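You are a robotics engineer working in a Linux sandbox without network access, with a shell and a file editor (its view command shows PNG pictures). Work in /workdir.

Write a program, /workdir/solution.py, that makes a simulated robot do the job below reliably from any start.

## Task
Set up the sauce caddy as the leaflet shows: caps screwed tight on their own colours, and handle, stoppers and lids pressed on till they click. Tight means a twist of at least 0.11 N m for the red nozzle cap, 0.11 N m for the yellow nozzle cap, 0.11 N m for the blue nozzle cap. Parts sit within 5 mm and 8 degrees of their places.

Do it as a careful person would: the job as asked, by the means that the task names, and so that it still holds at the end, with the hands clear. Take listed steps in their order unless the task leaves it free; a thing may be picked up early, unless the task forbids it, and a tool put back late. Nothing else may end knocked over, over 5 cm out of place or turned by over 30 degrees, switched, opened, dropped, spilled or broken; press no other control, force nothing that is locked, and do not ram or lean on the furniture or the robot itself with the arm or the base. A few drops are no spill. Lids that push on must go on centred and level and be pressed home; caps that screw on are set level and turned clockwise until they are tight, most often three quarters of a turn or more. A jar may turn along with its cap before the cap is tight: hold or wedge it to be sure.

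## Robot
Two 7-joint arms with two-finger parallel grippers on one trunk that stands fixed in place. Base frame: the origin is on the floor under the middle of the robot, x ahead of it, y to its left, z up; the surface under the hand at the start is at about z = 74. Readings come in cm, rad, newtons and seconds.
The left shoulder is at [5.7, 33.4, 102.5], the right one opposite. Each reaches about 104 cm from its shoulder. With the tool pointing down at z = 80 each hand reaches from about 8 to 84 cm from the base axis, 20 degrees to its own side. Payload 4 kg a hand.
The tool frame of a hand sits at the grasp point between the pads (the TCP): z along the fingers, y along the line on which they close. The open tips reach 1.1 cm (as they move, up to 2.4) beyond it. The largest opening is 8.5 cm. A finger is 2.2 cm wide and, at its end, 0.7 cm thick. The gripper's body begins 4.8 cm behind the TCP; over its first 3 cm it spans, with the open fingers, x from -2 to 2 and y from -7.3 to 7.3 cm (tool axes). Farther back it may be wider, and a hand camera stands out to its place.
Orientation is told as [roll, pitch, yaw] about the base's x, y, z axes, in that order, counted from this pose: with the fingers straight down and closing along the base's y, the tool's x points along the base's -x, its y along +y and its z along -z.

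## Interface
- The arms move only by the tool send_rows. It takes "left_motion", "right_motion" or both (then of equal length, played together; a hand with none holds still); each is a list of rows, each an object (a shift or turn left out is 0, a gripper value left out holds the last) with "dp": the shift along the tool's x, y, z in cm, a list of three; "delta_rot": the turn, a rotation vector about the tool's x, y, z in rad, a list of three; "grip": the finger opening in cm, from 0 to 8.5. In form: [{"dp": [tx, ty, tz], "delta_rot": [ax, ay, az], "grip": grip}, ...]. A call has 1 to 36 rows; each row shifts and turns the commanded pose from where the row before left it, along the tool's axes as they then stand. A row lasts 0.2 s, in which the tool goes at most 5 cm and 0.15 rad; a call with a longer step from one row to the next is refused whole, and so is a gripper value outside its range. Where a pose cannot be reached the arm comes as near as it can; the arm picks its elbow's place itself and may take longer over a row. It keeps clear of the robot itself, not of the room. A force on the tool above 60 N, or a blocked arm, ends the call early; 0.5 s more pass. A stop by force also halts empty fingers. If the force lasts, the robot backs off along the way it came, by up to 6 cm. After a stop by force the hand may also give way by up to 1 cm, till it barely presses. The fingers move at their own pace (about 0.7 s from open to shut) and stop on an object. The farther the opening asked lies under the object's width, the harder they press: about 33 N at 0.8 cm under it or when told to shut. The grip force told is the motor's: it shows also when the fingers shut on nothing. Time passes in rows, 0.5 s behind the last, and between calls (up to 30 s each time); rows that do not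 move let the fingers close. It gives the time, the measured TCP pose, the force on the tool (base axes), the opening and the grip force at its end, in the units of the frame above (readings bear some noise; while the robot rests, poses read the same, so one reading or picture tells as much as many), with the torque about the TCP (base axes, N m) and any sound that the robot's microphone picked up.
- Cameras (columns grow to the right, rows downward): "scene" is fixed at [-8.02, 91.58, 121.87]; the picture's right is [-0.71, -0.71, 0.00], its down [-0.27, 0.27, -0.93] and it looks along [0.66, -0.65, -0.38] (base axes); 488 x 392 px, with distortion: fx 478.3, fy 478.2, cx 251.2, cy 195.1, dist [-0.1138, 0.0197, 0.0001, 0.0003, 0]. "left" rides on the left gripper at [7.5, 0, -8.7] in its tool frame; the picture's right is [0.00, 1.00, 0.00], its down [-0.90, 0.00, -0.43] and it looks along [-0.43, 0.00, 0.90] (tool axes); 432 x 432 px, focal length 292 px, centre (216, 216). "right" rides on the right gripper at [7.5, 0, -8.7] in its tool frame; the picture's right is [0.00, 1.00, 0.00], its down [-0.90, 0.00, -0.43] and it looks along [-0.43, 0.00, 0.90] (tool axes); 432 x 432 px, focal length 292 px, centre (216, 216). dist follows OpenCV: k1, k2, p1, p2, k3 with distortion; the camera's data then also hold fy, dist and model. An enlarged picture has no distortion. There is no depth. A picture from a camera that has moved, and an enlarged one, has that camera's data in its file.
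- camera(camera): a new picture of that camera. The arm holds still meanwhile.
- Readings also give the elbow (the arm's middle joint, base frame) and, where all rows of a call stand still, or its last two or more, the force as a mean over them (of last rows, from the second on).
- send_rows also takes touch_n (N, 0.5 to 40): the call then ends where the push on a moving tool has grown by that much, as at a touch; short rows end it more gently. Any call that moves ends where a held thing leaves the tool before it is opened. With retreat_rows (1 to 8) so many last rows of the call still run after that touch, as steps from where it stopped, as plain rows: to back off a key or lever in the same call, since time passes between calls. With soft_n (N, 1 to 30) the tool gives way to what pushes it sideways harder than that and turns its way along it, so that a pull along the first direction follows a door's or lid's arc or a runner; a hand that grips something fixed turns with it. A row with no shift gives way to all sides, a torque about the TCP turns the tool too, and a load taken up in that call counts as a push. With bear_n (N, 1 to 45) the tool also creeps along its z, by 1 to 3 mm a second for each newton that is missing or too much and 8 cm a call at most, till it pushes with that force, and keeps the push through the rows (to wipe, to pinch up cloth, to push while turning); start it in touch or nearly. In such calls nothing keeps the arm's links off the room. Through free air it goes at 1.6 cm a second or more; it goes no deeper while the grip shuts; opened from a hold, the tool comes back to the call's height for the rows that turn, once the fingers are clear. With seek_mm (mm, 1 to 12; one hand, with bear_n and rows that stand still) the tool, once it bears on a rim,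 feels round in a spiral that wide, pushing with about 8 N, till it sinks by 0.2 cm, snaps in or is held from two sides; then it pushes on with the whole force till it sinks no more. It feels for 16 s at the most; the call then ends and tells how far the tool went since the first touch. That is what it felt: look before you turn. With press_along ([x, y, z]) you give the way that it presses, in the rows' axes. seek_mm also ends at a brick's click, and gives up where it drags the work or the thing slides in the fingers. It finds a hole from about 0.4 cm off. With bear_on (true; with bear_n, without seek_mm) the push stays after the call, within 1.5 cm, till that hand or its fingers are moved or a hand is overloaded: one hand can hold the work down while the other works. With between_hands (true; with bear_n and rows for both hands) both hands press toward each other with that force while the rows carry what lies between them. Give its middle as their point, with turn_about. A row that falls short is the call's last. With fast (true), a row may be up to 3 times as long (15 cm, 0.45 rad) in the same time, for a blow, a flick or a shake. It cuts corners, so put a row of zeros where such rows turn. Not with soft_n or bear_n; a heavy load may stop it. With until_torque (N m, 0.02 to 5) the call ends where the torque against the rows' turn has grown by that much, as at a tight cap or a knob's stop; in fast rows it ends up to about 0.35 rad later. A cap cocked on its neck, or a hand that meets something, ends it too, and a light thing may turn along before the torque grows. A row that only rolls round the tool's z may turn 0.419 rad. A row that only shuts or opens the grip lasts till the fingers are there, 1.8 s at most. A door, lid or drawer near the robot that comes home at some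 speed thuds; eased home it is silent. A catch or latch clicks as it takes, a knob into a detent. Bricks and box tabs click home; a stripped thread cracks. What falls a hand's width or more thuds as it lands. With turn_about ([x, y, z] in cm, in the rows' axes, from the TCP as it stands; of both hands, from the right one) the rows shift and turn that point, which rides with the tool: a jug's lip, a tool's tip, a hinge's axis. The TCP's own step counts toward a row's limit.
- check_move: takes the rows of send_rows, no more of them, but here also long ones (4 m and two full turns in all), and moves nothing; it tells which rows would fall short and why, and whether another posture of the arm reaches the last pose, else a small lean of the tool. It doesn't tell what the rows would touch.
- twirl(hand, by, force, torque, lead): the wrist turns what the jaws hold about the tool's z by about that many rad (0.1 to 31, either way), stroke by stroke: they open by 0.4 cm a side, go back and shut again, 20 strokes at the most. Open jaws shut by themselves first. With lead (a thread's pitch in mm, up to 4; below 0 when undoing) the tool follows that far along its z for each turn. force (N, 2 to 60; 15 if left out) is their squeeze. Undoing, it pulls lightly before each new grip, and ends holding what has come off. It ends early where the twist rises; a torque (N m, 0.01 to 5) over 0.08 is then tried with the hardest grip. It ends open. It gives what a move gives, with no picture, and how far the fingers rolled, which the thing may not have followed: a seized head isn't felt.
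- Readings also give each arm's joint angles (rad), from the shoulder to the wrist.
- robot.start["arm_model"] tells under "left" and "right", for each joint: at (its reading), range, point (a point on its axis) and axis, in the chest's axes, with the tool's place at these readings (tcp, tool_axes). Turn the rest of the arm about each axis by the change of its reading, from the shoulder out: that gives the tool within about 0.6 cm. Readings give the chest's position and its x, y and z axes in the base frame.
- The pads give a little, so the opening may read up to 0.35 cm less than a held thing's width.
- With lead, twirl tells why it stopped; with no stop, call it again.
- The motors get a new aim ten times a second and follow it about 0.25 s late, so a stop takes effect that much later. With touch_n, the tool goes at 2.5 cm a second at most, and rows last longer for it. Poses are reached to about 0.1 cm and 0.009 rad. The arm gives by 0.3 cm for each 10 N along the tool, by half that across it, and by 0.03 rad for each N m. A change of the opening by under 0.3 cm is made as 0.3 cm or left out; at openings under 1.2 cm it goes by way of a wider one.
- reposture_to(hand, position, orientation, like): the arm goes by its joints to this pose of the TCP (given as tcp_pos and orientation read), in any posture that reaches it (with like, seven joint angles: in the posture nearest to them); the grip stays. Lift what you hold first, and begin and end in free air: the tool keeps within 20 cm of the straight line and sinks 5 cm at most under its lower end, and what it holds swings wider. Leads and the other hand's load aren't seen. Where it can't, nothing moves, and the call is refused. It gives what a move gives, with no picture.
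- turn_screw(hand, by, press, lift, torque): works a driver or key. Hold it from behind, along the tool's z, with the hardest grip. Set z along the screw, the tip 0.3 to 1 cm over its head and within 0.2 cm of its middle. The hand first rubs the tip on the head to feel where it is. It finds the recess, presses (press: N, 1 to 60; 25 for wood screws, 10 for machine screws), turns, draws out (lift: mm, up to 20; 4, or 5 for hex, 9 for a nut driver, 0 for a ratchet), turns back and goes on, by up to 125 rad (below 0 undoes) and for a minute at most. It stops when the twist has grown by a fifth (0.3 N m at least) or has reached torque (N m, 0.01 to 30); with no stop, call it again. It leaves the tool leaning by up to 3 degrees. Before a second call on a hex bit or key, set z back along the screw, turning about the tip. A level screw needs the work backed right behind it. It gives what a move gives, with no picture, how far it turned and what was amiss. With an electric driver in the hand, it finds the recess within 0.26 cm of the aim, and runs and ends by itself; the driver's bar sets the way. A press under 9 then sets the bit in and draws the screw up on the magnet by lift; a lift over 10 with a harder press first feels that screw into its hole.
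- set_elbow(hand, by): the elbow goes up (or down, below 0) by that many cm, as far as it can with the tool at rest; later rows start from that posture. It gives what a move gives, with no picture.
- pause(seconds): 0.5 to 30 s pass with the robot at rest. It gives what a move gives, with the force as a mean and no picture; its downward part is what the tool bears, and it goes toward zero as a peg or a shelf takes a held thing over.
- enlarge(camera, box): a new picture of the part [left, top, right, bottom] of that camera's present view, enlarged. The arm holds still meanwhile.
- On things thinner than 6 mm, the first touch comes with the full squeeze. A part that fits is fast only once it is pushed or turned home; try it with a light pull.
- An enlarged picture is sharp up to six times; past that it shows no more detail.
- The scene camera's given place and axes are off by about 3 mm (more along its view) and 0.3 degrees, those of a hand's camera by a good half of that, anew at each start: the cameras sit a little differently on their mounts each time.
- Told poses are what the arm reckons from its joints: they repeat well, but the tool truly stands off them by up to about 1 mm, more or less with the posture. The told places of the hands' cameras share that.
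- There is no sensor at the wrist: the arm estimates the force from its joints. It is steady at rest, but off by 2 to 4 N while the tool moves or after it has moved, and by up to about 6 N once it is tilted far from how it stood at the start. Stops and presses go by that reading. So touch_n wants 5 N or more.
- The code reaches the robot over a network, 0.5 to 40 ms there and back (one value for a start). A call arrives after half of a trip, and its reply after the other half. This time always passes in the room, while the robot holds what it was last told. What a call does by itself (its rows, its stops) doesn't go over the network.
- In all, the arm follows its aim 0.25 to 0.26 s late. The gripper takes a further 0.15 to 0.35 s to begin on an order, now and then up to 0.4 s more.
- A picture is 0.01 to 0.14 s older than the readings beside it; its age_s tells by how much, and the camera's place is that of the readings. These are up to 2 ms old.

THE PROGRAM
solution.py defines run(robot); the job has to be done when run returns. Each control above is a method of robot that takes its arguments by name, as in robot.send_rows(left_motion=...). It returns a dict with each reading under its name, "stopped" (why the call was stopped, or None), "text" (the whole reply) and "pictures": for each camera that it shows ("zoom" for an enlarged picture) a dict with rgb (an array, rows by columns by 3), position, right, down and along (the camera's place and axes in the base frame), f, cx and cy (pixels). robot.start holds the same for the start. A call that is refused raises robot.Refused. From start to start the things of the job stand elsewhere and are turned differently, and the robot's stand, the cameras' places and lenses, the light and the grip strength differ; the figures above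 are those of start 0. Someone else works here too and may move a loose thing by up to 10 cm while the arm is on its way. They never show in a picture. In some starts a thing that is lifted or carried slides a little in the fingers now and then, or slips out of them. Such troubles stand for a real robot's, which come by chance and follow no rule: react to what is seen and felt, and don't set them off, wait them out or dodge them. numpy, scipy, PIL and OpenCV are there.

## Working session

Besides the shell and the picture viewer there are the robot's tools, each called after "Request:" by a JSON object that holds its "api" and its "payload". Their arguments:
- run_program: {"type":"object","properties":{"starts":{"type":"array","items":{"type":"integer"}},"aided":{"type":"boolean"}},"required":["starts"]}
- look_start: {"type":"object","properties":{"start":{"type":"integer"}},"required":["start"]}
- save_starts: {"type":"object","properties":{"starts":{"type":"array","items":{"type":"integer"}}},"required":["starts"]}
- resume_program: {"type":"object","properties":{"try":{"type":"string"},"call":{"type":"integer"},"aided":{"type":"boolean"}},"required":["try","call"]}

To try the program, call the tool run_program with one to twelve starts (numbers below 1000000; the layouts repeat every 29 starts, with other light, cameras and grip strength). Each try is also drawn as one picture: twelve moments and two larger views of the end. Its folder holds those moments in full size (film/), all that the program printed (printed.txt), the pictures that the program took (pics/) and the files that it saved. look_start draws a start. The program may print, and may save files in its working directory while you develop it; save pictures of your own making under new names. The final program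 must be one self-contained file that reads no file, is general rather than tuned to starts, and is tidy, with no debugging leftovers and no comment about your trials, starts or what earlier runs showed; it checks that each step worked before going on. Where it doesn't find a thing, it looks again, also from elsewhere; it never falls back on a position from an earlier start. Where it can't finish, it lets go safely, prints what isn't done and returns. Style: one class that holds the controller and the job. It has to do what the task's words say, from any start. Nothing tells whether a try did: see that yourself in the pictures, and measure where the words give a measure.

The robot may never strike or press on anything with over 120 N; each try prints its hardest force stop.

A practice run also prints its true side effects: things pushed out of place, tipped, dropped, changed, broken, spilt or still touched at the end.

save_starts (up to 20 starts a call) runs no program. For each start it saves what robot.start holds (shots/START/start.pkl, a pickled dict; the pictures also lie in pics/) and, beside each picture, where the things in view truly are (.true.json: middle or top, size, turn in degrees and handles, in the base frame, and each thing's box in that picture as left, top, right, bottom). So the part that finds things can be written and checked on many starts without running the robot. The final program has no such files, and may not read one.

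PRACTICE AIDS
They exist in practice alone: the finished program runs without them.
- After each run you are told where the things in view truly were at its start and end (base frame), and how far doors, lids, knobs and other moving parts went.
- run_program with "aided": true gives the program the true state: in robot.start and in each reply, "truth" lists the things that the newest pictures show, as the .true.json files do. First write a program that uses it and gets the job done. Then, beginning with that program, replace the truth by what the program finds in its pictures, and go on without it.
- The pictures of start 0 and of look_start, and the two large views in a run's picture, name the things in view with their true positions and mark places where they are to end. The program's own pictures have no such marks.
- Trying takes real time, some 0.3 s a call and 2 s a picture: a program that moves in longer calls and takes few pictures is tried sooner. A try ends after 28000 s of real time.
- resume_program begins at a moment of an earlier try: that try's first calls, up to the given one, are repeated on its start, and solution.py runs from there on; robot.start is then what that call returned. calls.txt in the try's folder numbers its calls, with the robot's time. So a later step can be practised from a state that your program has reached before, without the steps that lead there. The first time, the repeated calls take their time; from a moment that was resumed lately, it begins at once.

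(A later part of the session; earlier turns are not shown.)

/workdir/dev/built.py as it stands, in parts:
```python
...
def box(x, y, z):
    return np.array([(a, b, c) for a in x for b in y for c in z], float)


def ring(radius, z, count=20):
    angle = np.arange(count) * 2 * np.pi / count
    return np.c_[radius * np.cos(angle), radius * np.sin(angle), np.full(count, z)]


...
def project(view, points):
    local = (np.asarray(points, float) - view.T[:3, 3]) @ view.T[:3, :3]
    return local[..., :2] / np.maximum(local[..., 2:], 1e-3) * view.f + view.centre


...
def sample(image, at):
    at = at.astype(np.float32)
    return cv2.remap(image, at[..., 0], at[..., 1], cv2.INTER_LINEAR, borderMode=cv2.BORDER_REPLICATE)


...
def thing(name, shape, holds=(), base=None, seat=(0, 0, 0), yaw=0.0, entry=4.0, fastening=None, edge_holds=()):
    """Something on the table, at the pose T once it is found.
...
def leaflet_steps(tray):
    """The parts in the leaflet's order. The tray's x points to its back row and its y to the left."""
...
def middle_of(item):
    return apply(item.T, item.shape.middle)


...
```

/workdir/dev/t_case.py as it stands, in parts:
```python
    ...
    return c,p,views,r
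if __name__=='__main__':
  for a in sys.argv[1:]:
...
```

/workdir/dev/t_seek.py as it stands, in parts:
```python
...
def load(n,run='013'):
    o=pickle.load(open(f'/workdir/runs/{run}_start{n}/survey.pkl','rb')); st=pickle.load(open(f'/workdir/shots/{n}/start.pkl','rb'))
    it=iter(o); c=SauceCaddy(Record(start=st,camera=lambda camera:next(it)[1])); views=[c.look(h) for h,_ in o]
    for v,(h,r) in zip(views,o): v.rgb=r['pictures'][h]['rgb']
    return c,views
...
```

Request:
{"api": "run_program", "payload": {"starts": [116,117,118,119,121,122,125,126,127,128,130,131], "aided": true}}

```text
start 116: the program ran to its end; ended at 1797 s after 1187 calls; force stops 0; side effects: none; picture: runs/025_start116/film.png
truly, at the start (base frame, cm): short orange divider middle [73.5, -6.3, 76.8], turned -78.0 degrees; short orange divider middle [76.5, -21.0, 76.8], turned -78.0 degrees; chilli sauce bottle middle [56.2, 42.6, 80.7], turned 176.0 degrees; peanut sauce bottle middle [58.0, 61.0, 76.5], turned 12.0 degrees; sweet soy sauce bottle middle [52.5, 23.3, 80.7], turned -32.0 degrees; green topping jar middle [52.4, -8.6, 78.2], turned -112.0 degrees; pink topping jar middle [64.5, -17.3, 78.2], turned -157.0 degrees; steel pepper shaker middle [66.9, -27.0, 79.2], turned 90.0 degrees; black carrying handle middle [69.6, -14.7, 81.0], turned -78.0 degrees; red nozzle cap middle [40.1, 10.8, 76.6], turned -121.0 degrees; red tip stopper middle [50.1, 4.9, 75.8], turned -8.0 degrees; yellow nozzle cap middle [43.7, 18.1, 76.9], turned 10.0 degrees; yellow tip stopper middle [50.0, 49.7, 75.8], turned 8.0 degrees; blue nozzle cap middle [43.5, 33.6, 76.9], turned 74.0 degrees; blue tip stopper middle [65.0, 41.9, 75.8], turned -81.0 degrees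; green jar lid middle [54.9, -34.4, 75.4], turned -40.0 degrees
truly, at the end (base frame, cm): short orange divider middle [60.2, 7.2, 77.2], turned -169.0 degrees; short orange divider middle [59.0, 13.1, 77.2], turned 11.0 degrees; chilli sauce bottle middle [61.5, 16.5, 81.1], turned -126.0 degrees; peanut sauce bottle middle [62.8, 10.7, 81.1], turned -91.0 degrees; sweet soy sauce bottle middle [63.8, 4.9, 81.1], turned 127.0 degrees; green topping jar middle [55.5, 15.6, 78.6], turned -112.0 degrees; pink topping jar middle [57.9, 3.4, 78.6], turned -94.0 degrees; steel pepper shaker middle [56.7, 9.5, 79.6], turned 37.0 degrees; black carrying handle middle [59.6, 10.1, 81.4], turned -79.0 degrees; red nozzle cap middle [61.5, 16.5, 88.0], turned -42.0 degrees; red tip stopper middle [61.5, 16.5, 89.7], turned -145.0 degrees; yellow nozzle cap middle [62.8, 10.7, 88.0], turned -35.0 degrees; yellow tip stopper middle [62.8, 10.7, 89.7], turned -160.0 degrees; blue nozzle cap middle [63.8, 4.9, 88.0], turned -110.0 degrees; blue tip stopper middle [63.8, 4.9, 89.7], turned 141.0 degrees; green jar lid middle [55.5, 15.6, 81.7], turned 125.0 degrees
Setback: the fingers missed the left divider.
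Setback: the green lid slipped out of the hand.
The caddy is set up.
real 3276 s, robot 1797 s, calls 1187

start 117: the program ran to its end; ended at 1707 s after 1111 calls; force stops 0; side effects: none; picture: runs/025_start117/film.png
truly, at the start (base frame, cm): short orange divider middle [68.8, -0.3, 76.8], turned -76.0 degrees; short orange divider middle [72.5, -14.8, 76.8], turned -76.0 degrees; chilli sauce bottle middle [43.9, 46.5, 80.7], turned -135.0 degrees; peanut sauce bottle middle [53.8, 42.9, 80.7], turned -167.0 degrees; sweet soy sauce bottle middle [63.5, 23.1, 80.7], turned -165.0 degrees; green topping jar middle [37.5, 19.0, 78.2], turned -117.0 degrees; pink topping jar middle [42.0, -3.8, 78.2], turned -67.0 degrees; steel pepper shaker middle [60.8, -33.5, 76.2], turned -166.0 degrees; black carrying handle middle [65.3, -8.9, 81.0], turned -76.0 degrees; red nozzle cap middle [46.2, 56.5, 76.9], turned 158.0 degrees; red tip stopper middle [64.3, 15.4, 75.8], turned -22.0 degrees; yellow nozzle cap middle [56.3, 34.8, 76.9], turned -141.0 degrees; yellow tip stopper middle [57.6, 60.4, 74.8], turned 162.0 degrees; blue nozzle cap middle [30.7, 31.3, 76.6], turned -37.0 degrees; blue tip stopper middle [59.3, 53.8, 74.8], turned -76.0 degrees; green jar lid middle [46.6, -18.8, 75.6], turned -152.0 degrees
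truly, at the end (base frame, cm): short orange divider middle [53.4, 18.3, 77.2], turned 14.0 degrees; short orange divider middle [54.9, 12.5, 77.2], turned 14.0 degrees; chilli sauce bottle middle [55.6, 22.0, 81.1], turned -120.0 degrees; peanut sauce bottle middle [57.0, 16.1, 81.1], turned 91.0 degrees; sweet soy sauce bottle middle [58.5, 10.5, 81.1], turned 127.0 degrees; green topping jar middle [49.7, 20.5, 78.6], turned 36.0 degrees; pink topping jar middle [52.6, 8.8, 78.6], turned -5.0 degrees; steel pepper shaker middle [51.2, 14.6, 79.6], turned -3.0 degrees; black carrying handle middle [54.1, 15.4, 81.4], turned -76.0 degrees; red nozzle cap middle [55.6, 22.0, 88.0], turned -21.0 degrees; red tip stopper middle [55.6, 22.0, 89.7], turned -42.0 degrees; yellow nozzle cap middle [57.0, 16.1, 88.0], turned -42.0 degrees; yellow tip stopper middle [57.0, 16.1, 89.7], turned 150.0 degrees; blue nozzle cap middle [58.5, 10.5, 88.0], turned 68.0 degrees; blue tip stopper middle [58.5, 10.5, 89.7], turned 87.0 degrees; green jar lid middle [49.7, 20.5, 81.7], turned -42.0 degrees
Setback: the fingers missed the green jar.
The caddy is set up.
real 3186 s, robot 1707 s, calls 1111

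start 118: the program ran to its end; ended at 2118 s after 1343 calls; force stops 0; side effects: none; picture: runs/025_start118/film.png
truly, at the start (base frame, cm): short orange divider middle [74.4, -23.5, 76.8], turned -77.0 degrees; short orange divider middle [77.7, -38.1, 76.8], turned -77.0 degrees; chilli sauce bottle middle [37.9, 15.6, 80.7], turned 9.0 degrees; peanut sauce bottle middle [50.9, 27.5, 80.7], turned -138.0 degrees; sweet soy sauce bottle middle [60.3, 11.4, 80.7], turned -96.0 degrees; green topping jar middle [53.0, -32.7, 78.2], turned 84.0 degrees; pink topping jar middle [64.4, -39.2, 78.2], turned 117.0 degrees; steel pepper shaker middle [67.1, -45.8, 79.2], turned -172.0 degrees; black carrying handle middle [70.7, -32.0, 81.0], turned -77.0 degrees; red nozzle cap middle [61.4, 39.9, 76.1], turned 74.0 degrees; red tip stopper middle [51.1, -24.3, 75.8], turned 58.0 degrees; yellow nozzle cap middle [43.4, 0.4, 76.9], turned 113.0 degrees; yellow tip stopper middle [43.4, 27.5, 75.8], turned 85.0 degrees; blue nozzle cap middle [33.9, 22.7, 76.6], turned 63.0 degrees; blue tip stopper middle [35.9, 31.9, 75.0], turned -84.0 degrees; green jar lid middle [55.0, -41.7, 75.6], turned -114.0 degrees
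truly, at the end (base frame, cm): short orange divider middle [60.8, -10.2, 77.2], turned 13.0 degrees; short orange divider middle [59.5, -4.3, 77.2], turned -167.0 degrees; chilli sauce bottle middle [61.7, -0.9, 81.1], turned -133.0 degrees; peanut sauce bottle middle [63.1, -6.5, 81.1], turned -137.0 degrees; sweet soy sauce bottle middle [64.5, -12.3, 81.1], turned 51.0 degrees; green topping jar middle [55.8, -2.1, 78.6], turned 105.0 degrees; pink topping jar middle [58.5, -13.8, 78.6], turned -38.0 degrees; steel pepper shaker middle [57.1, -7.9, 79.6], turned 107.0 degrees; black carrying handle middle [60.1, -7.3, 81.4], turned -77.0 degrees; yellow tip stopper middle [63.1, -6.5, 89.7], turned 23.0 degrees; blue nozzle cap middle [64.5, -12.3, 88.0], turned 46.0 degrees; blue tip stopper middle [64.5, -12.3, 89.7], turned 172.0 degrees; green jar lid middle [55.8, -2.1, 81.7], turned -71.0 degrees; pink jar lid middle [58.5, -13.8, 81.7], turned 135.0 degrees
Setback: the fingers missed the left divider.
Setback: the left divider slipped out of the hand.
Setback: the fingers missed the yellow stopper.
The caddy is set up.
real 3611 s, robot 2118 s, calls 1343

start 119: the program ran to its end; ended at 2352 s after 1525 calls; force stops 0; side effects: none; picture: runs/025_start119/film.png
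truly, at the start (base frame, cm): short orange divider middle [73.1, -6.1, 76.8], turned -75.0 degrees; short orange divider middle [76.9, -20.6, 76.8], turned -75.0 degrees; chilli sauce bottle middle [41.4, 58.3, 76.4], turned -165.0 degrees; peanut sauce bottle middle [73.9, 41.5, 76.4], turned 100.0 degrees; sweet soy sauce bottle middle [60.7, 25.2, 80.7], turned 34.0 degrees; green topping jar middle [47.0, 4.3, 78.2], turned -119.0 degrees; pink topping jar middle [65.2, -18.5, 78.2], turned 21.0 degrees; steel pepper shaker middle [66.9, -27.2, 79.2], turned 95.0 degrees; black carrying handle middle [69.6, -14.7, 81.0], turned -75.0 degrees; red nozzle cap middle [35.3, 23.6, 76.7], turned -116.0 degrees; red tip stopper middle [66.4, 15.4, 75.8], turned -173.0 degrees; yellow nozzle cap middle [45.5, 12.6, 76.9], turned 153.0 degrees; yellow tip stopper middle [40.2, 42.9, 75.8], turned 73.0 degrees; blue nozzle cap middle [44.9, 32.3, 76.9], turned -117.0 degrees; blue tip stopper middle [52.9, 38.1, 75.8], turned -166.0 degrees; green jar lid middle [57.5, -18.1, 75.6], turned 108.0 degrees
truly, at the end (base frame, cm): short orange divider middle [59.0, 6.6, 77.2], turned 14.0 degrees; short orange divider middle [57.5, 12.4, 77.2], turned 15.0 degrees; chilli sauce bottle middle [59.7, 16.0, 81.1], turned 48.0 degrees; peanut sauce bottle middle [61.0, 10.5, 81.1], turned 73.0 degrees; sweet soy sauce bottle middle [62.6, 4.6, 81.1], turned 170.0 degrees; green topping jar middle [53.8, 14.7, 78.6], turned -83.0 degrees; pink topping jar middle [56.8, 2.9, 78.6], turned 85.0 degrees; steel pepper shaker middle [55.4, 8.8, 79.6], turned -156.0 degrees; black carrying handle middle [58.2, 9.6, 81.4], turned -76.0 degrees; red nozzle cap middle [59.7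, 16.0, 88.0], turned 121.0 degrees; red tip stopper middle [59.7, 16.0, 89.7], turned 73.0 degrees; yellow nozzle cap middle [61.0, 10.5, 88.0], turned 115.0 degrees; yellow tip stopper middle [61.0, 10.5, 89.7], turned 139.0 degrees; blue nozzle cap middle [62.6, 4.6, 88.0], turned 18.0 degrees; blue tip stopper middle [62.6, 4.6, 89.7], turned 120.0 degrees; green jar lid middle [53.8, 14.7, 81.7], turned -100.0 degrees
Setback: the fingers missed the left divider.
Setback: the red stopper could not be brought to its place.
The caddy is set up.
real 4010 s, robot 2352 s, calls 1525

start 121: the program ran to its end; ended at 2130 s after 1467 calls; force stops 0; side effects: none; picture: runs/025_start121/film.png
truly, at the start (base frame, cm): short orange divider middle [68.3, -17.7, 76.8], turned -91.0 degrees; short orange divider middle [68.1, -32.7, 76.8], turned -91.0 degrees; chilli sauce bottle middle [69.2, 27.6, 80.7], turned -165.0 degrees; peanut sauce bottle middle [81.6, 37.2, 76.3], turned 86.0 degrees; sweet soy sauce bottle middle [63.6, 19.3, 80.7], turned -14.0 degrees; green topping jar middle [69.6, 4.1, 78.2], turned -81.0 degrees; pink topping jar middle [52.5, -40.1, 78.2], turned 0.0 degrees; steel pepper shaker middle [41.5, -32.3, 79.2], turned 158.0 degrees; black carrying handle middle [62.7, -25.1, 81.0], turned -91.0 degrees; red nozzle cap middle [46.5, 42.5, 76.9], turned -69.0 degrees; red tip stopper middle [44.9, 14.0, 75.8], turned -177.0 degrees; yellow nozzle cap middle [46.3, 2.3, 76.9], turned -79.0 degrees; yellow tip stopper middle [40.1, 39.6, 75.0], turned -94.0 degrees; blue nozzle cap middle [41.2, 19.5, 76.9], turned -75.0 degrees; blue tip stopper middle [62.2, 41.9, 75.8], turned 123.0 degrees; green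 jar lid middle [57.3, -30.2, 75.6], turned -54.0 degrees
truly, at the end (base frame, cm): short orange divider middle [58.4, -1.4, 77.2], turned 179.0 degrees; short orange divider middle [58.5, 4.5, 77.2], turned -1.0 degrees; chilli sauce bottle middle [61.7, 7.4, 81.1], turned 161.0 degrees; peanut sauce bottle middle [61.6, 1.4, 81.1], turned 74.0 degrees; sweet soy sauce bottle middle [61.3, -4.5, 81.1], turned 53.0 degrees; green topping jar middle [55.9, 7.4, 78.6], turned -104.0 degrees; pink topping jar middle [55.5, -4.5, 78.6], turned -64.0 degrees; steel pepper shaker middle [55.5, 1.7, 79.6], turned 44.0 degrees; black carrying handle middle [58.4, 1.5, 81.4], turned 89.0 degrees; red nozzle cap middle [61.7, 7.4, 88.0], turned 91.0 degrees; red tip stopper middle [61.7, 7.4, 89.7], turned -16.0 degrees; yellow nozzle cap middle [61.6, 1.4, 88.0], turned 91.0 degrees; yellow tip stopper middle [61.6, 1.4, 89.7], turned -7.0 degrees; blue nozzle cap middle [61.3, -4.5, 88.0], turned 160.0 degrees; blue tip stopper middle [61.3, -4.5, 89.7], turned 84.0 degrees; green jar lid middle [55.9, 7.4, 81.7], turned 0.0 degrees
Setback: the fingers missed the blue stopper.
Setback: the green lid cannot be put down as it is held.
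Setback: the green lid cannot be put down as it is held.
The caddy is set up.
real 3695 s, robot 2130 s, calls 1467

start 122: the program ran to its end; ended at 1844 s after 1256 calls; force stops 0; side effects: none; picture: runs/025_start122/film.png
truly, at the start (base frame, cm): short orange divider middle [55.6, -24.8, 76.8], turned -92.0 degrees; short orange divider middle [55.0, -39.8, 76.8], turned -92.0 degrees; chilli sauce bottle middle [70.0, 23.2, 76.3], turned 83.0 degrees; peanut sauce bottle middle [44.1, 28.8, 80.7], turned 157.0 degrees; sweet soy sauce bottle middle [54.3, 12.9, 80.7], turned 133.0 degrees; green topping jar middle [56.8, -10.0, 78.2], turned 41.0 degrees; pink topping jar middle [34.7, -44.4, 78.2], turned 177.0 degrees; steel pepper shaker middle [41.8, -38.2, 79.2], turned 68.0 degrees; black carrying handle middle [49.8, -32.0, 81.0], turned -92.0 degrees; red nozzle cap middle [28.0, 9.3, 76.6], turned 126.0 degrees; red tip stopper middle [56.4, 1.4, 75.8], turned -51.0 degrees; yellow nozzle cap middle [40.4, 10.7, 76.9], turned -18.0 degrees; yellow tip stopper middle [31.8, 35.4, 75.8], turned -94.0 degrees; blue nozzle cap middle [27.0, 1.1, 76.5], turned -86.0 degrees; blue tip stopper middle [52.6, 35.8, 75.8], turned -37.0 degrees; green jar lid middle [32.4, -35.6, 75.6], turned -172.0 degrees
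truly, at the end (base frame, cm): short orange divider middle [46.0, -8.4, 77.2], turned -2.0 degrees; short orange divider middle [46.3, -2.5, 77.2], turned -3.0 degrees; chilli sauce bottle middle [49.4, 0.2, 81.1], turned -104.0 degrees; peanut sauce bottle middle [49.2, -5.5, 81.1], turned -170.0 degrees; sweet soy sauce bottle middle [48.8, -11.6, 81.1], turned -79.0 degrees; green topping jar middle [43.2, 0.8, 78.6], turned 139.0 degrees; pink topping jar middle [43.1, -11.3, 78.6], turned 103.0 degrees; steel pepper shaker middle [43.1, -5.3, 79.6], turned -26.0 degrees; black carrying handle middle [46.1, -5.4, 81.4], turned 87.0 degrees; red nozzle cap middle [49.4, 0.2, 88.0], turned -138.0 degrees; red tip stopper middle [49.4, 0.2, 89.7], turned -31.0 degrees; yellow nozzle cap middle [49.2, -5.5, 88.0], turned 138.0 degrees; yellow tip stopper middle [49.2, -5.5, 89.7], turned 144.0 degrees; blue nozzle cap middle [48.8, -11.6, 88.0], turned 28.0 degrees; blue tip stopper middle [48.8, -11.6, 89.7], turned -148.0 degrees; green jar lid middle [43.2, 0.8, 81.7], turned -29.0 degrees
Setback: it found no way there; nothing moved.
The caddy is set up.
real 3462 s, robot 1844 s, calls 1256

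start 125: the program ran to its end; ended at 1643 s after 1059 calls; force stops 0; side effects: none; picture: runs/025_start125/film.png
truly, at the start (base frame, cm): short orange divider middle [71.3, -27.2, 76.8], turned -86.0 degrees; short orange divider middle [72.3, -42.1, 76.8], turned -86.0 degrees; chilli sauce bottle middle [63.4, 17.2, 80.7], turned 153.0 degrees; peanut sauce bottle middle [42.9, 21.8, 80.7], turned -28.0 degrees; sweet soy sauce bottle middle [51.0, 4.5, 80.7], turned -171.0 degrees; green topping jar middle [53.6, -29.2, 78.2], turned 19.0 degrees; pink topping jar middle [45.5, -45.4, 78.2], turned -171.0 degrees; steel pepper shaker middle [60.3, -48.5, 79.2], turned -178.0 degrees; black carrying handle middle [66.3, -35.0, 81.0], turned -86.0 degrees; red nozzle cap middle [42.6, 14.0, 76.9], turned -166.0 degrees; red tip stopper middle [71.2, -1.5, 75.8], turned -47.0 degrees; yellow nozzle cap middle [44.2, -10.4, 76.9], turned 69.0 degrees; yellow tip stopper middle [43.8, 27.6, 75.8], turned 4.0 degrees; blue nozzle cap middle [42.9, 6.3, 76.9], turned 76.0 degrees; blue tip stopper middle [59.9, 34.7, 74.8], turned -176.0 degrees; green jar lid middle [44.4, -37.3, 75.6], turned 165.0 degrees
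truly, at the end (base frame, cm): short orange divider middle [59.7, -5.8, 77.2], turned 4.0 degrees; short orange divider middle [60.1, -11.8, 77.2], turned 4.0 degrees; chilli sauce bottle middle [62.6, -2.7, 81.1], turned 60.0 degrees; peanut sauce bottle middle [63.0, -8.8, 81.1], turned -66.0 degrees; sweet soy sauce bottle middle [63.3, -14.5, 81.1], turned 3.0 degrees; green topping jar middle [56.6, -3.0, 78.6], turned -120.0 degrees; pink topping jar middle [57.5, -14.9, 78.6], turned -49.0 degrees; steel pepper shaker middle [56.9, -9.1, 79.6], turned -62.0 degrees; black carrying handle middle [59.9, -8.8, 81.4], turned -86.0 degrees; red nozzle cap middle [62.6, -2.7, 88.0], turned 128.0 degrees; red tip stopper middle [62.6, -2.7, 89.7], turned 38.0 degrees; yellow nozzle cap middle [63.0, -8.8, 88.0], turned 169.0 degrees; yellow tip stopper middle [63.0, -8.8, 89.7], turned -116.0 degrees; blue nozzle cap middle [63.3, -14.5, 88.0], turned 76.0 degrees; blue tip stopper middle [63.3, -14.5, 89.7], turned 101.0 degrees; green jar lid middle [56.6, -3.0, 81.7], turned 9.0 degrees
The caddy is set up.
real 3160 s, robot 1643 s, calls 1059

start 126: the program ran to its end; ended at 1749 s after 1139 calls; force stops 0; side effects: none; picture: runs/025_start126/film.png
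truly, at the start (base frame, cm): short orange divider middle [65.2, -31.7, 76.8], turned -101.0 degrees; short orange divider middle [62.4, -46.5, 76.8], turned -101.0 degrees; chilli sauce bottle middle [70.3, 12.6, 80.7], turned -101.0 degrees; peanut sauce bottle middle [72.3, 37.9, 76.5], turned -16.0 degrees; sweet soy sauce bottle middle [72.9, 4.4, 80.7], turned 55.0 degrees; green topping jar middle [41.6, -22.5, 78.2], turned -57.0 degrees; pink topping jar middle [52.8, -36.7, 78.2], turned 116.0 degrees; steel pepper shaker middle [47.7, -59.1, 76.2], turned 166.0 degrees; black carrying handle middle [58.4, -38.1, 81.0], turned -101.0 degrees; red nozzle cap middle [66.9, 23.0, 76.9], turned 173.0 degrees; red tip stopper middle [46.6, 3.6, 75.8], turned -82.0 degrees; yellow nozzle cap middle [59.3, 9.6, 76.9], turned 73.0 degrees; yellow tip stopper middle [58.8, 27.4, 75.8], turned -161.0 degrees; blue nozzle cap middle [49.5, 30.1, 76.9], turned 14.0 degrees; blue tip stopper middle [77.2, 16.3, 75.8], turned 34.0 degrees; green jar lid middle [40.4, -33.0, 75.6], turned 36.0 degrees
truly, at the end (base frame, cm): short orange divider middle [58.2, -13.9, 77.2], turned 169.0 degrees; short orange divider middle [59.4, -8.1, 77.2], turned 169.0 degrees; chilli sauce bottle middle [62.8, -5.8, 81.1], turned -16.0 degrees; peanut sauce bottle middle [61.7, -11.5, 81.1], turned 32.0 degrees; sweet soy sauce bottle middle [60.7, -17.4, 81.1], turned 175.0 degrees; green topping jar middle [57.0, -4.6, 78.6], turned -15.0 degrees; pink topping jar middle [55.0, -16.3, 78.6], turned 35.0 degrees; steel pepper shaker middle [55.7, -10.4, 79.6], turned 25.0 degrees; black carrying handle middle [58.8, -11.0, 81.4], turned 79.0 degrees; red nozzle cap middle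 [62.8, -5.8, 88.0], turned -84.0 degrees; red tip stopper middle [62.8, -5.8, 89.7], turned 21.0 degrees; yellow nozzle cap middle [61.7, -11.5, 88.0], turned -81.0 degrees; yellow tip stopper middle [61.7, -11.5, 89.7], turned 59.0 degrees; blue nozzle cap middle [60.7, -17.4, 88.0], turned -8.0 degrees; blue tip stopper middle [60.7, -17.4, 89.7], turned -88.0 degrees; green jar lid middle [57.0, -4.6, 81.7], turned 140.0 degrees
Setback: the left divider slipped out of the hand.
The caddy is set up.
real 3233 s, robot 1750 s, calls 1139

start 127: the program ran to its end; ended at 4009 s after 2413 calls; force stops 0; side effects: caddy green lid is still touched; picture: runs/025_start127/film.png
truly, at the start (base frame, cm): short orange divider middle [75.7, -20.6, 76.8], turned -76.0 degrees; short orange divider middle [79.4, -35.2, 76.8], turned -76.0 degrees; chilli sauce bottle middle [38.7, 14.7, 80.7], turned -85.0 degrees; peanut sauce bottle middle [74.0, 33.7, 76.4], turned 98.0 degrees; sweet soy sauce bottle middle [71.0, 1.2, 80.7], turned -157.0 degrees; green topping jar middle [64.4, -18.5, 78.2], turned 55.0 degrees; pink topping jar middle [62.1, -41.5, 78.2], turned -166.0 degrees; steel pepper shaker middle [53.9, -41.6, 79.2], turned 12.0 degrees; black carrying handle middle [72.2, -29.3, 81.0], turned -76.0 degrees; red nozzle cap middle [45.8, 25.8, 76.9], turned -179.0 degrees; red tip stopper middle [49.6, 4.2, 75.8], turned -112.0 degrees; yellow nozzle cap middle [58.0, 9.1, 76.9], turned 30.0 degrees; yellow tip stopper middle [51.2, 35.1, 75.8], turned -6.0 degrees; blue nozzle cap middle [60.8, 40.3, 76.5], turned -78.0 degrees; blue tip stopper middle [46.3, 21.0, 75.8], turned -132.0 degrees; green jar lid middle [43.9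, -13.6, 75.4], turned 145.0 degrees
truly, at the end (base frame, cm): short orange divider middle [62.0, -7.5, 77.2], turned 13.0 degrees; short orange divider middle [60.7, -1.7, 77.2], turned -167.0 degrees; chilli sauce bottle middle [63.0, 1.8, 81.1], turned -168.0 degrees; peanut sauce bottle middle [64.4, -3.9, 81.1], turned 57.0 degrees; sweet soy sauce bottle middle [65.6, -9.7, 81.1], turned 68.0 degrees; green topping jar middle [57.2, 0.7, 78.6], turned 112.0 degrees; pink topping jar middle [59.9, -11.1, 78.6], turned -56.0 degrees; steel pepper shaker middle [58.5, -5.2, 79.6], turned -88.0 degrees; black carrying handle middle [61.4, -4.6, 81.4], turned -77.0 degrees; red nozzle cap middle [63.0, 1.8, 88.0], turned -136.0 degrees; red tip stopper middle [63.0, 1.8, 89.7], turned -163.0 degrees; yellow nozzle cap middle [64.4, -3.9, 88.0], turned -160.0 degrees; yellow tip stopper middle [64.4, -3.9, 89.7], turned 136.0 degrees; blue nozzle cap middle [65.6, -9.7, 88.0], turned -122.0 degrees; blue tip stopper middle [65.6, -9.7, 89.7], turned 150.0 degrees; green jar lid middle [57.0, 0.9, 82.9], turned -81.0 degrees
Setback: the fingers missed the right divider.
Setback: the green lid does not go into its place.
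Setback: the green lid does not go into its place.
Setback: the green lid does not go into its place.
Setback: the green lid does not go into its place.
Setback: the green lid does not go into its place.
Setback: the green lid does not go into its place.
Setback: the green lid does not go into its place.
Setback: the green lid does not go into its place.
Setback: the green lid does not go into its place.
Setback: the green lid does not go into its place.
Setback: the green lid does not go into its place.
Setback: the green lid does not go into its place.
real 6998 s, robot 4009 s, calls 2413

start 128: the program ran to its end; ended at 3478 s after 2188 calls; force stops 0; side effects: caddy green lid on the floor; picture: runs/025_start128/film.png
truly, at the start (base frame, cm): short orange divider middle [78.7, -17.0, 76.8], turned -78.0 degrees; short orange divider middle [81.9, -31.6, 76.8], turned -78.0 degrees; chilli sauce bottle middle [62.3, 28.6, 80.7], turned -157.0 degrees; peanut sauce bottle middle [45.3, 19.4, 80.7], turned -114.0 degrees; sweet soy sauce bottle middle [59.2, 14.6, 80.7], turned 29.0 degrees; green topping jar middle [63.6, -18.2, 78.2], turned -43.0 degrees; pink topping jar middle [58.9, -41.7, 78.2], turned -20.0 degrees; steel pepper shaker middle [50.1, -14.9, 79.2], turned -10.0 degrees; black carrying handle middle [74.9, -25.5, 81.0], turned -78.0 degrees; red nozzle cap middle [45.5, 10.2, 76.9], turned 176.0 degrees; red tip stopper middle [53.2, 12.9, 75.8], turned -111.0 degrees; yellow nozzle cap middle [54.2, -5.7, 76.9], turned -140.0 degrees; yellow tip stopper middle [40.9, 35.4, 75.8], turned 0.0 degrees; blue nozzle cap middle [71.0, 37.8, 76.6], turned -24.0 degrees; blue tip stopper middle [41.2, 41.7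, 75.0], turned 47.0 degrees; green jar lid middle [51.5, -31.5, 75.3], turned -125.0 degrees
truly, at the end (base frame, cm): chilli sauce bottle middle [66.3, 5.6, 81.1], turned -178.0 degrees; peanut sauce bottle middle [67.6, -0.2, 81.1], turned -121.0 degrees; sweet soy sauce bottle middle [68.8, -6.0, 81.1], turned -88.0 degrees; green topping jar middle [60.4, 4.4, 78.6], turned 2.0 degrees; pink topping jar middle [63.0, -7.4, 78.6], turned 93.0 degrees; steel pepper shaker middle [61.6, -1.5, 79.6], turned -108.0 degrees; black carrying handle middle [64.6, -0.9, 81.4], turned -78.0 degrees; red nozzle cap middle [66.3, 5.6, 88.0], turned 64.0 degrees; red tip stopper middle [66.3, 5.6, 89.7], turned -84.0 degrees; yellow nozzle cap middle [67.6, -0.2, 88.0], turned 48.0 degrees; yellow tip stopper middle [67.6, -0.2, 89.7], turned -109.0 degrees; blue nozzle cap middle [68.8, -6.0, 88.0], turned 104.0 degrees; blue tip stopper middle [68.8, -6.0, 89.7], turned 159.0 degrees; pink jar lid middle [63.0, -7.4, 81.7], turned -82.0 degrees; delivery label middle [91.6, -61.3, 81.5], turned -78.0 degrees; label feeder middle [94.1, -60.7, 77.7], turned -78.0 degrees
Setback: the fingers missed the green jar.
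Setback: the green lid is nowhere to be seen.
Setback: the green lid is nowhere to be seen.
Setback: the green lid is nowhere to be seen.
Setback: the green lid is nowhere to be seen.
Setback: the green lid is nowhere to be seen.
Setback: the green lid is nowhere to be seen.
Setback: the green lid is nowhere to be seen.
Setback: the green lid is nowhere to be seen.
Setback: the green lid is nowhere to be seen.
Setback: the green lid is nowhere to be seen.
Setback: the green lid is nowhere to be seen.
Setback: the green lid is nowhere to be seen.
real 4689 s, robot 3478 s, calls 2188

start 130: the program ran to its end; ended at 1598 s after 1047 calls; force stops 0; side effects: none; picture: runs/025_start130/film.png
truly, at the start (base frame, cm): short orange divider middle [81.8, -16.8, 76.8], turned -81.0 degrees; short orange divider middle [84.0, -31.7, 76.8], turned -81.0 degrees; chilli sauce bottle middle [54.7, 23.0, 80.7], turned -168.0 degrees; peanut sauce bottle middle [66.9, 40.0, 80.7], turned 107.0 degrees; sweet soy sauce bottle middle [70.5, 14.7, 80.7], turned -118.0 degrees; green topping jar middle [65.7, -17.6, 78.2], turned 102.0 degrees; pink topping jar middle [67.9, -38.6, 78.2], turned -82.0 degrees; steel pepper shaker middle [54.1, -15.2, 79.2], turned -161.0 degrees; black carrying handle middle [77.5, -25.1, 81.0], turned -81.0 degrees; red nozzle cap middle [51.0, 9.3, 76.9], turned 153.0 degrees; red tip stopper middle [63.5, -12.2, 75.8], turned -180.0 degrees; yellow nozzle cap middle [59.5, 16.2, 76.9], turned 149.0 degrees; yellow tip stopper middle [47.5, 38.9, 75.8], turned 68.0 degrees; blue nozzle cap middle [77.6, 36.2, 76.6], turned 103.0 degrees; blue tip stopper middle [61.9, 34.3, 75.8], turned -134.0 degrees;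 green jar lid middle [58.9, -34.0, 75.6], turned -68.0 degrees
truly, at the end (base frame, cm): short orange divider middle [69.2, -2.6, 77.2], turned -171.0 degrees; short orange divider middle [68.3, 3.3, 77.2], turned -171.0 degrees; chilli sauce bottle middle [70.8, 6.6, 81.1], turned 33.0 degrees; peanut sauce bottle middle [71.8, 0.7, 81.1], turned 152.0 degrees; sweet soy sauce bottle middle [73.0, -5.4, 81.1], turned -164.0 degrees; green topping jar middle [64.9, 5.9, 78.6], turned 123.0 degrees; pink topping jar middle [66.9, -5.9, 78.6], turned -136.0 degrees; steel pepper shaker middle [65.7, 0.0, 79.6], turned 67.0 degrees; black carrying handle middle [68.8, 0.3, 81.4], turned 99.0 degrees; red nozzle cap middle [70.8, 6.6, 88.0], turned -160.0 degrees; red tip stopper middle [70.8, 6.6, 89.7], turned 72.0 degrees; yellow nozzle cap middle [71.8, 0.7, 88.0], turned -162.0 degrees; yellow tip stopper middle [71.8, 0.7, 89.7], turned -166.0 degrees; blue nozzle cap middle [73.0, -5.4, 88.0], turned 169.0 degrees; blue tip stopper middle [73.0, -5.4, 89.7], turned -34.0 degrees; green jar lid middle [64.9, 5.9, 81.7], turned -45.0 degrees
The caddy is set up.
real 3045 s, robot 1598 s, calls 1047

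start 131: the program ran to its end; ended at 3631 s after 2169 calls; force stops 0; side effects: caddy green lid is still touched; picture: runs/025_start131/film.png
truly, at the start (base frame, cm): short orange divider middle [66.3, -37.2, 76.8], turned -97.0 degrees; short orange divider middle [64.6, -52.1, 76.8], turned -97.0 degrees; chilli sauce bottle middle [45.7, 21.1, 80.7], turned -56.0 degrees; peanut sauce bottle middle [84.5, 7.3, 76.3], turned -101.0 degrees; sweet soy sauce bottle middle [67.9, -26.7, 80.7], turned -83.0 degrees; green topping jar middle [56.4, -31.6, 78.2], turned 175.0 degrees; pink topping jar middle [41.1, -27.5, 78.2], turned -46.0 degrees; steel pepper shaker middle [56.5, -57.1, 79.2], turned -37.0 degrees; black carrying handle middle [60.0, -44.0, 81.0], turned -97.0 degrees; red nozzle cap middle [62.2, 23.1, 76.9], turned -140.0 degrees; red tip stopper middle [47.5, -4.6, 75.8], turned -26.0 degrees; yellow nozzle cap middle [53.8, -2.1, 76.9], turned 119.0 degrees; yellow tip stopper middle [51.9, 15.4, 75.8], turned 84.0 degrees; blue nozzle cap middle [40.9, -5.5, 76.6], turned 6.0 degrees; blue tip stopper middle [62.6, 14.3, 75.8], turned 77.0 degrees; green jar lid middle [37.3, -35.1, 75.4], turned -107.0 degrees
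truly, at the end (base frame, cm): short orange divider middle [58.2, -19.8, 77.2], turned -9.0 degrees; short orange divider middle [59.0, -13.9, 77.2], turned -8.0 degrees; chilli sauce bottle middle [62.4, -11.4, 81.1], turned -35.0 degrees; peanut sauce bottle middle [61.6, -17.3, 81.1], turned -22.0 degrees; sweet soy sauce bottle middle [60.6, -23.1, 81.1], turned -166.0 degrees; green topping jar middle [56.3, -10.5, 78.6], turned -136.0 degrees; pink topping jar middle [54.6, -22.6, 78.6], turned -138.0 degrees; steel pepper shaker middle [55.6, -16.4, 79.6], turned -49.0 degrees; black carrying handle middle [58.6, -16.9, 81.4], turned 82.0 degrees; red nozzle cap middle [62.4, -11.4, 88.0], turned 165.0 degrees; blue tip stopper middle [60.6, -23.1, 89.7], turned 153.0 degrees; green jar lid middle [56.2, -10.2, 82.8], turned -59.0 degrees; pink jar lid middle [54.6, -22.6, 81.7], turned 66.0 degrees; teal sauce caddy middle [58.6, -16.9, 77.0], turned -98.0 degrees; white drying board middle [56.2, -16.8, 75.5], turned -97.0 degrees; sauce caddy leaflet middle [84.9, -31.4, 87.3], turned -93.0 degrees
Setback: the chilli bottle slipped out of the hand.
Setback: the green lid does not go into its place.
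Setback: the green lid does not go into its place.
Setback: the green lid does not go into its place.
Setback: the green lid does not go into its place.
Setback: the green lid does not go into its place.
Setback: the green lid does not go into its place.
Setback: the green lid does not go into its place.
Setback: the green lid does not go into its place.
Setback: the green lid does not go into its place.
Setback: the green lid does not go into its place.
Setback: the green lid does not go into its place.
Setback: the green lid does not go into its place.
real 6529 s, robot 3631 s, calls 2169
```

```bash
cd /workdir; for s in 127 131 128; do echo == $s; grep -n "DROP\|check_ends green lid\|check_ends pink\|^> persist green lid" runs/025_start$s/log.txt | head; done; cat dev/lg.py; grep -c "> drag" runs/025_start*/log.txt; grep -c "> make_room" runs/025_start*/log.txt
```

```text
== 127
66:    DROP left divider h9.9 tilt-0.00
170:    DROP right divider h13.7 tilt-0.03
1026:    DROP blue stopper h13.4 tilt-0.03
1197:> persist green lid @3121s
1209:    DROP green lid h11.5 tilt-0.01
1234:    = check_ends green lid kept err -0.06,0.07,-0.00 t0/180
1345:    = check_ends green lid kept err 0.01,-0.11,-0.00 t0/180
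1455:    = check_ends green lid kept err 0.01,-0.10,-0.00 t0/180
1562:    = check_ends green lid kept err 0.03,-0.11,-0.00 t0/180
1670:    = check_ends green lid kept err -0.01,-0.05,-0.00 t0/180
== 131
971:> persist green lid @2504s
983:    DROP green lid h9.0 tilt-0.02
1008:    = check_ends green lid kept err -0.10,0.01,0.00 t0/180
1119:    = check_ends green lid kept err -0.07,-0.03,-0.00 t0/180
1229:    = check_ends green lid kept err 0.01,-0.03,-0.00 t0/180
1343:    = check_ends green lid kept err 0.01,-0.09,-0.00 t0/180
1452:    = check_ends green lid kept err -0.14,0.05,0.00 t0/180
1561:    = check_ends green lid kept err 0.09,-0.03,-0.00 t0/180
1669:> persist green lid @4659s
1674:    = check_ends green lid kept err -0.04,-0.05,-0.00 t0/180
== 128
681:    DROP yellow stopper h8.3 tilt0.01
972:> persist green lid @2532s
984:    DROP green lid h4.6 tilt0.02
1495:    DROP pink lid h9.2 tilt-0.03
1520:    = check_ends pink lid kept 
1575:> persist green lid @3834s
"""lg.py RUN from to [width]: part of a log"""
import sys,re
d,a,b=sys.argv[1],int(sys.argv[2]),int(sys.argv[3]); w=int(sys.argv[4]) if len(sys.argv)>4 else 170; call=0; n=0
for l in open(f'/workdir/runs/{d}/log.txt'):
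    s=l.strip(); m=re.match(r'#(\d+)',s)
    if m: call=int(m[1])
    if a<=call<=b and not s.endswith('camera') and n<70: n+=1; print(re.sub(r' q3,5,6,7=\[.*?\]','',s).replace('send_ ','')[:w] if w<200 else s[:w])
runs/025_start116/log.txt:0
runs/025_start117/log.txt:0
runs/025_start118/log.txt:0
runs/025_start119/log.txt:7
runs/025_start121/log.txt:0
runs/025_start122/log.txt:0
runs/025_start125/log.txt:1
runs/025_start126/log.txt:0
runs/025_start127/log.txt:0
runs/025_start128/log.txt:0
runs/025_start130/log.txt:0
runs/025_start131/log.txt:0
runs/025_start116/log.txt:0
runs/025_start117/log.txt:0
runs/025_start118/log.txt:0
runs/025_start119/log.txt:7
runs/025_start121/log.txt:0
runs/025_start122/log.txt:0
runs/025_start125/log.txt:1
runs/025_start126/log.txt:0
runs/025_start127/log.txt:0
runs/025_start128/log.txt:0
runs/025_start130/log.txt:1
runs/025_start131/log.txt:0
```

View /workdir/runs/025_start127/film.png

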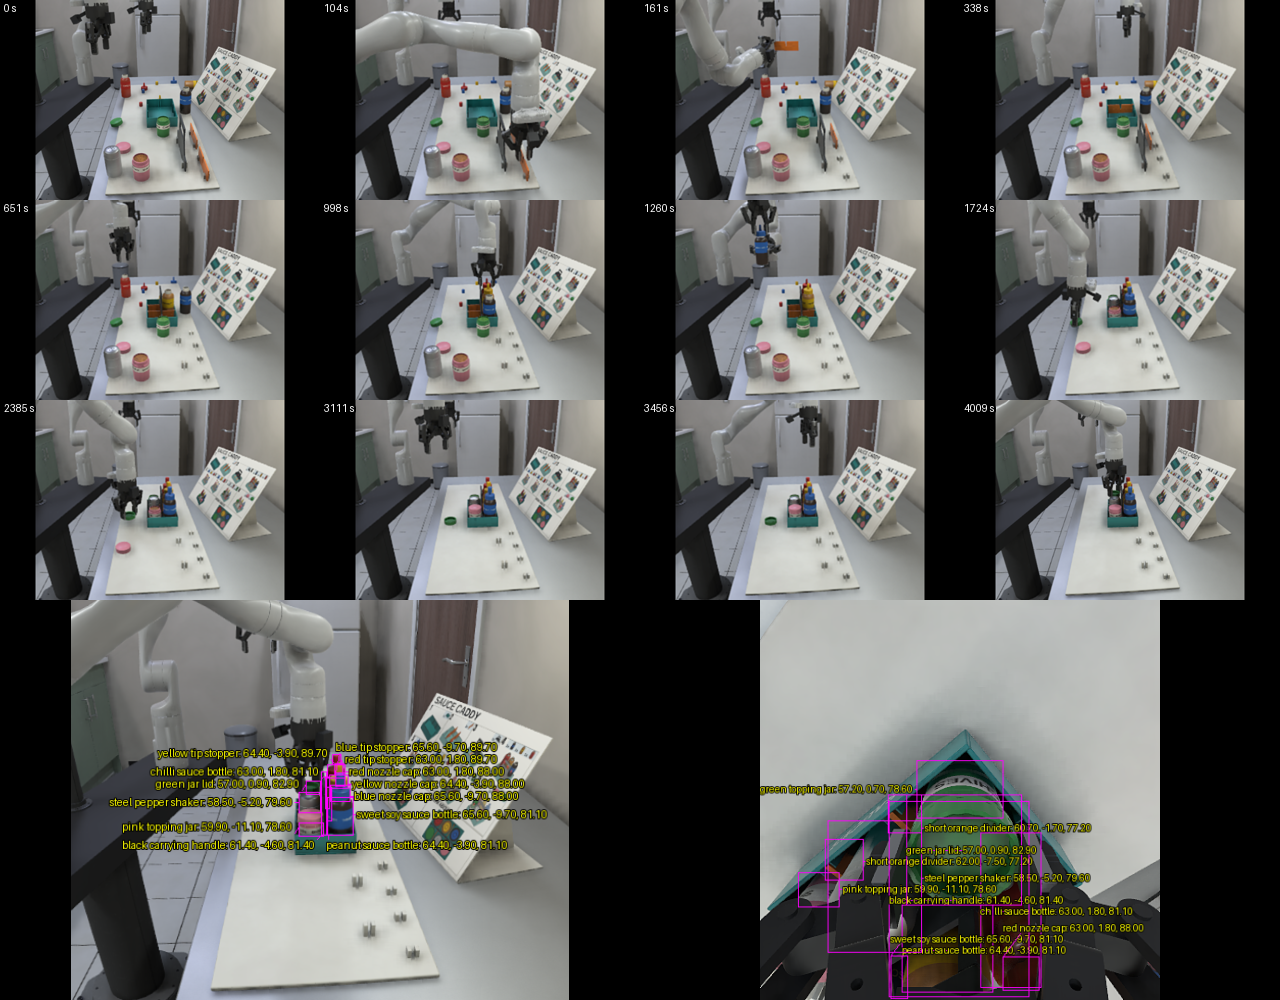

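```bash
cd /workdir/dev && grep -n "def shows_hole" -A32 core.py parts.py kin.py head.py see.py | cut -d- -f3- | head -60; grep -n "def check_hole" -A32 see.py plan.py job.py | cut -d- -f3-; echo; grep -n "def shows_hole" -A25 v024/*.py | cut -d- -f3- | head -40; ls ../runs/*/zoom*.pkl | wc -l; ls t_*.py; grep -h "check_ends" ../runs/025*/log.txt | awk '{print $3,$4,$5,$NF}' | sort | uniq -c
```

```text
parts.py:84:def shows_hole(view, part):
    """Whether the end of a stopper or a lid that faces the camera lacks an evenly lit disc."""
    axes, radius = part.T[:3, :3], part.shape.profile[:, 0].max() - 0.32
    end = part.shape.middle[2] * np.sign(axes[:, 2] @ (view.T[:3, 3] - middle_of(part)))
    disc = np.vstack([ring(radius * share, end) for share in (0.4, 0.7, 0.9, 1)])
    discs = disc + box(*[np.linspace(-0.36, 0.36, 13)] * 2, (0,))[:, None]
    values = sample(cv2.GaussianBlur(view.image, None, 2), project(view, middle_of(part) + discs @ axes.T)).max(2)
    dark, bright = np.percentile(values, (10, 90), axis=1)
    return (dark < (0.83 if is_tiny(part) else 0.65) * bright).all()


def tilt_of(T):
    return np.arccos(np.clip(T[2, 2], -1, 1))


def leans(T):
    return abs(np.sin(2 * tilt_of(T))) > 0.1


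def is_seat(T):
    """Whether a part at T stands in the caddy rather than on the board or the table."""
    return T[2, 3] > BOARD + FLOOR / 2 and tilt_of(T) < 0.1


def rise_from(part, T):
    """How far straight up the part must go from T to be free."""
    return part.entry + 0.7 if is_seat(T) else 1.0 if is_round(part) else 2.5


def rest_doubt(T, slack):
    """The likely error of a resting thing's pose along and about the base's axes."""
    return (slack, slack, 0.1, 0.05, 0.05, 0.2) if leans(T) else (slack, slack, 0.02, 0.002, 0.002, 0.2)
see.py:211:    def check_hole(self, part):
        """Sees which end of a stopper or a lid is open, and turns its pose over if need be."""
        view, half = self.view_facing(part, part.T[:3, 2]), int(18 + 14 * part.shape.bound)
        middle = np.clip(project(view, middle_of(part)), half, np.array(view.size) - half).astype(int)
        reply = self.robot.enlarge(camera=view.hand, box=np.r_[middle - half, middle + half].tolist())
        view = self.view_of(view.hand, reply["pictures"]["zoom"])
        if shows_hole(view, part) == (part.T[:3, 2] @ (view.T[:3, 3] - middle_of(part)) > 0):
            part.T = part.T @ turned_over(part)

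    def check_notch(self, divider):
        """Sees which edge of the divider has the notch, and turns its pose over if need be."""
        view = self.view_facing(divider, divider.T[:3, 0])
        flipped = divider.T @ turned_over(divider)
        if self.match(divider, flipped, [view]) > self.match(divider, divider.T, [view]) + 0.02:
            divider.T = flipped

    def find_board(self, views):
        T, doubt = raised(self.tray.T, TABLE - self.tray.T[2, 3]), (3, 3, 0.002, 0.0001, 0.0001, 0.05)
        self.board.T = self.fit(self.board, T, views, doubt, (3, 2.5, 2, 1.5, 1, 0.6, 0.4))

    def find_leaflet(self, views):
        """Finds the leaflet behind the board by its drawing of the caddy from above."""
        drawing, found = thing("drawing", slab(0.1, 10.1, 7, "teal")), []
        for x, y, yaw in product((17, 21, 25), np.arange(-30, 11, 4), (-0.12, 0.12)):
            T = self.board.T @ pose((x, y, 1.45), turn(Z * yaw) @ turn(Y * np.pi / 6))
            near = self.clearest(drawing, T, views, 4)
            T = self.fit(drawing, T, near, (3, 3, 0.05, 0.002, 0.002, 0.15), (3, 3, 2, 1.5, 1, 0.6, 0.4))
            found.append((np.nan_to_num(self.match(drawing, T, near)), T))
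        _, T = max(found, key=lambda pair: pair[0])
        self.leaflet.T = T @ pose((0.1, 10.5, -0.9))

    def find_parts(self, views, least):
        """Seeks the parts that are missing, the large ones first."""

v024/parts.py:80:def shows_hole(view, part):
    """Whether the end of a stopper or a lid that faces the camera is dark within a bright rim."""
    axis, ray = part.T[:3, 2], view.T[:3, 3] - middle_of(part)
    frame = np.array([axis * np.sign(axis @ ray), unit(np.cross(axis, ray)), Z])
    rim, inner = part.shape.profile[:, 0].max() - np.array([0.17, 0.55])
    points = box(part.shape.middle[2] + np.array([-0.12, 0, 0.12]), (-rim, -inner, inner, rim), (0,)) @ frame
    at = project(view, middle_of(part) + points.reshape(3, 4, 3))
    values = sample(cv2.GaussianBlur(view.image, None, 2), at).max(2)
    return (values[:, 1:3].mean(1) < 0.75 * values[:, ::3].min(1)).any()


def tilt_of(T):
    return np.arccos(np.clip(T[2, 2], -1, 1))


def leans(T):
    return abs(np.sin(2 * tilt_of(T))) > 0.1


def is_seat(T):
    """Whether a part at T stands in the caddy rather than on the board or the table."""
    return T[2, 3] > BOARD + FLOOR / 2 and tilt_of(T) < 0.1


def rise_from(part, T):
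    """How far straight up the part must go from T to be free."""
145
t_all.py
t_case.py
t_casekin.py
t_drag.py
t_drop.py
t_dry.py
t_fits.py
t_held.py
t_kin.py
t_leaf.py
t_lying.py
t_plan.py
t_round.py
t_seek.py
t_stop.py
t_survey.py
t_tune.py
t_why.py
     11 blue stopper kept t0/0
      7 blue stopper kept t90/90
      8 green lid kept t0/0
     24 green lid kept t0/180
      1 green lid kept t14/12
      1 left divider FLIPPED t180/178
      3 left divider FLIPPED t180/180
      2 left divider kept t0/0
      1 left divider kept t109/106
      1 left divider kept t115/112
      1 left divider kept t117/116
      1 left divider kept t118/115
      1 left divider kept t119/118
      2 left divider kept t90/90
      8 pink lid kept kept
      2 red stopper FLIPPED t90/90
     14 red stopper kept t0/0
      9 red stopper kept t90/90
      1 right divider FLIPPED t180/179
      2 right divider kept t0/0
      2 right divider kept t117/116
      1 right divider kept t118/116
      1 right divider kept t29/30
     14 yellow stopper kept t0/0
      1 yellow stopper kept t90/85
      2 yellow stopper kept t90/90
```

```bash
cd /workdir/dev && cat > t_hole.py <<'E'
"""shows_hole on all saved enlarged pictures"""
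import glob,pickle,sys,numpy as np,cv2
import built as B
from built import *
tray=thing('tray',TRAY); PARTS={p.name:p for p in leaflet_steps(tray)}
N={'green lid':'green jar lid','pink lid':'pink jar lid',**{c+' stopper':c+' tip stopper' for c in('red','yellow','blue')}}
def cases(kind):
    for f in sorted(glob.glob('/workdir/runs/*/zoom*.pkl')):
        d=pickle.load(open(f,'rb'))
        if kind not in d['name']: continue
        p=Record(**{**vars(PARTS[d['name']]),'T':d['T']}); v=Record(**d['view'],image=d['image'].astype(np.float32)/100)
        t=next((t for t in d['truth'] if t['name']==N[d['name']]),None)
        yield f[14:],p,v,t
if __name__=='__main__':
    ims=[]
    for f,p,v,t in cases('lid'):
        axes, radius = p.T[:3, :3], p.shape.profile[:, 0].max() - 0.32
        end = p.shape.middle[2] * np.sign(axes[:, 2] @ (v.T[:3, 3] - middle_of(p)))
        disc = np.vstack([ring(radius * share, end) for share in (0.4, 0.7, 0.9, 1)])
        discs = disc + box(*[np.linspace(-0.36, 0.36, 13)] * 2, (0,))[:, None]
        values = sample(cv2.GaussianBlur(v.image, None, 2), project(v, middle_of(p) + discs @ axes.T)).max(2)
        dark, bright = np.percentile(values, (10, 90), axis=1)
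        r=(dark/bright).max()
        im=cv2.resize((v.image*190).clip(0,255).astype(np.uint8),(200,200)); cv2.putText(im,'%s %.2f %s'%(f[9:12],r,t and t['tilt']),(3,14),0,.5,(255,0,0),1); ims.append(im)
    print(len(ims)); ims+= [ims[0]*0]*(-len(ims)%8)
    cv2.imwrite('/tmp/h.png',np.vstack([np.hstack(ims[i:i+8]) for i in range(0,len(ims),8)])[...,::-1])
E
python3 t_hole.py; grep -n "def view_facing" -A18 see.py | cut -d- -f2-; grep -n "def lid_shape" -A6 core.py
```

```text
194:    def view_facing(self, part, axis):
        """A close view of the part from as nearly along the axis as the hands can get."""
        middle, options = middle_of(part), []
        for hand, spin in product(SIDE, spins()[::2]):
            tool = within_reach(hand, pose(middle) @ spin @ downward((-12, 0, 19), 0))
            facing = abs(axis @ unit((tool @ MOUNT)[:3, 3] - middle))
            hidden = self.hidden_share(tool, 8.5, apply(part.T, part.skin), self.others(part))
            cost = self.pose_cost(hand, tool, 0) + 0.5 * self.parked[hand] + 9 * (hidden - facing)
            options.append((cost, hand, tool))
        _, hand, tool = min(options, key=lambda option: option[0])
        self.use(hand)
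        self.travel(hand, tool, 8.5)
        view = self.look(hand)
        if not self.refit(part, view):
            raise RuntimeError(f"the {part.name} has left its place")
        return view

    def check_hole(self, part):
        """Sees which end of a stopper or a lid is open, and turns its pose over if need be."""
260:def lid_shape(colour):
261-    return lathe([(r, z, colour) for r, z in [(0, 0), (2.52, 0), (2.52, 1.46), (1.5, 1.56), (0, 1.6)]])
262-
263-
264-def tray_shape(w=6.04, l=9.04, h=4.4, wall=0.25):
265-    pieces = [box((-w, w), (-l, l), (0, FLOOR))]
266-    for s in (1, -1):Traceback (most recent call last):
  File "/workdir/dev/t_hole.py", line 5, in <module>
    tray=thing('tray',TRAY); PARTS={p.name:p for p in leaflet_steps(tray)}
                      ^^^^
NameError: name 'TRAY' is not defined
```

View /tmp/h.png

```text
The path /tmp/h.png does not exist. Please provide a valid path.
```

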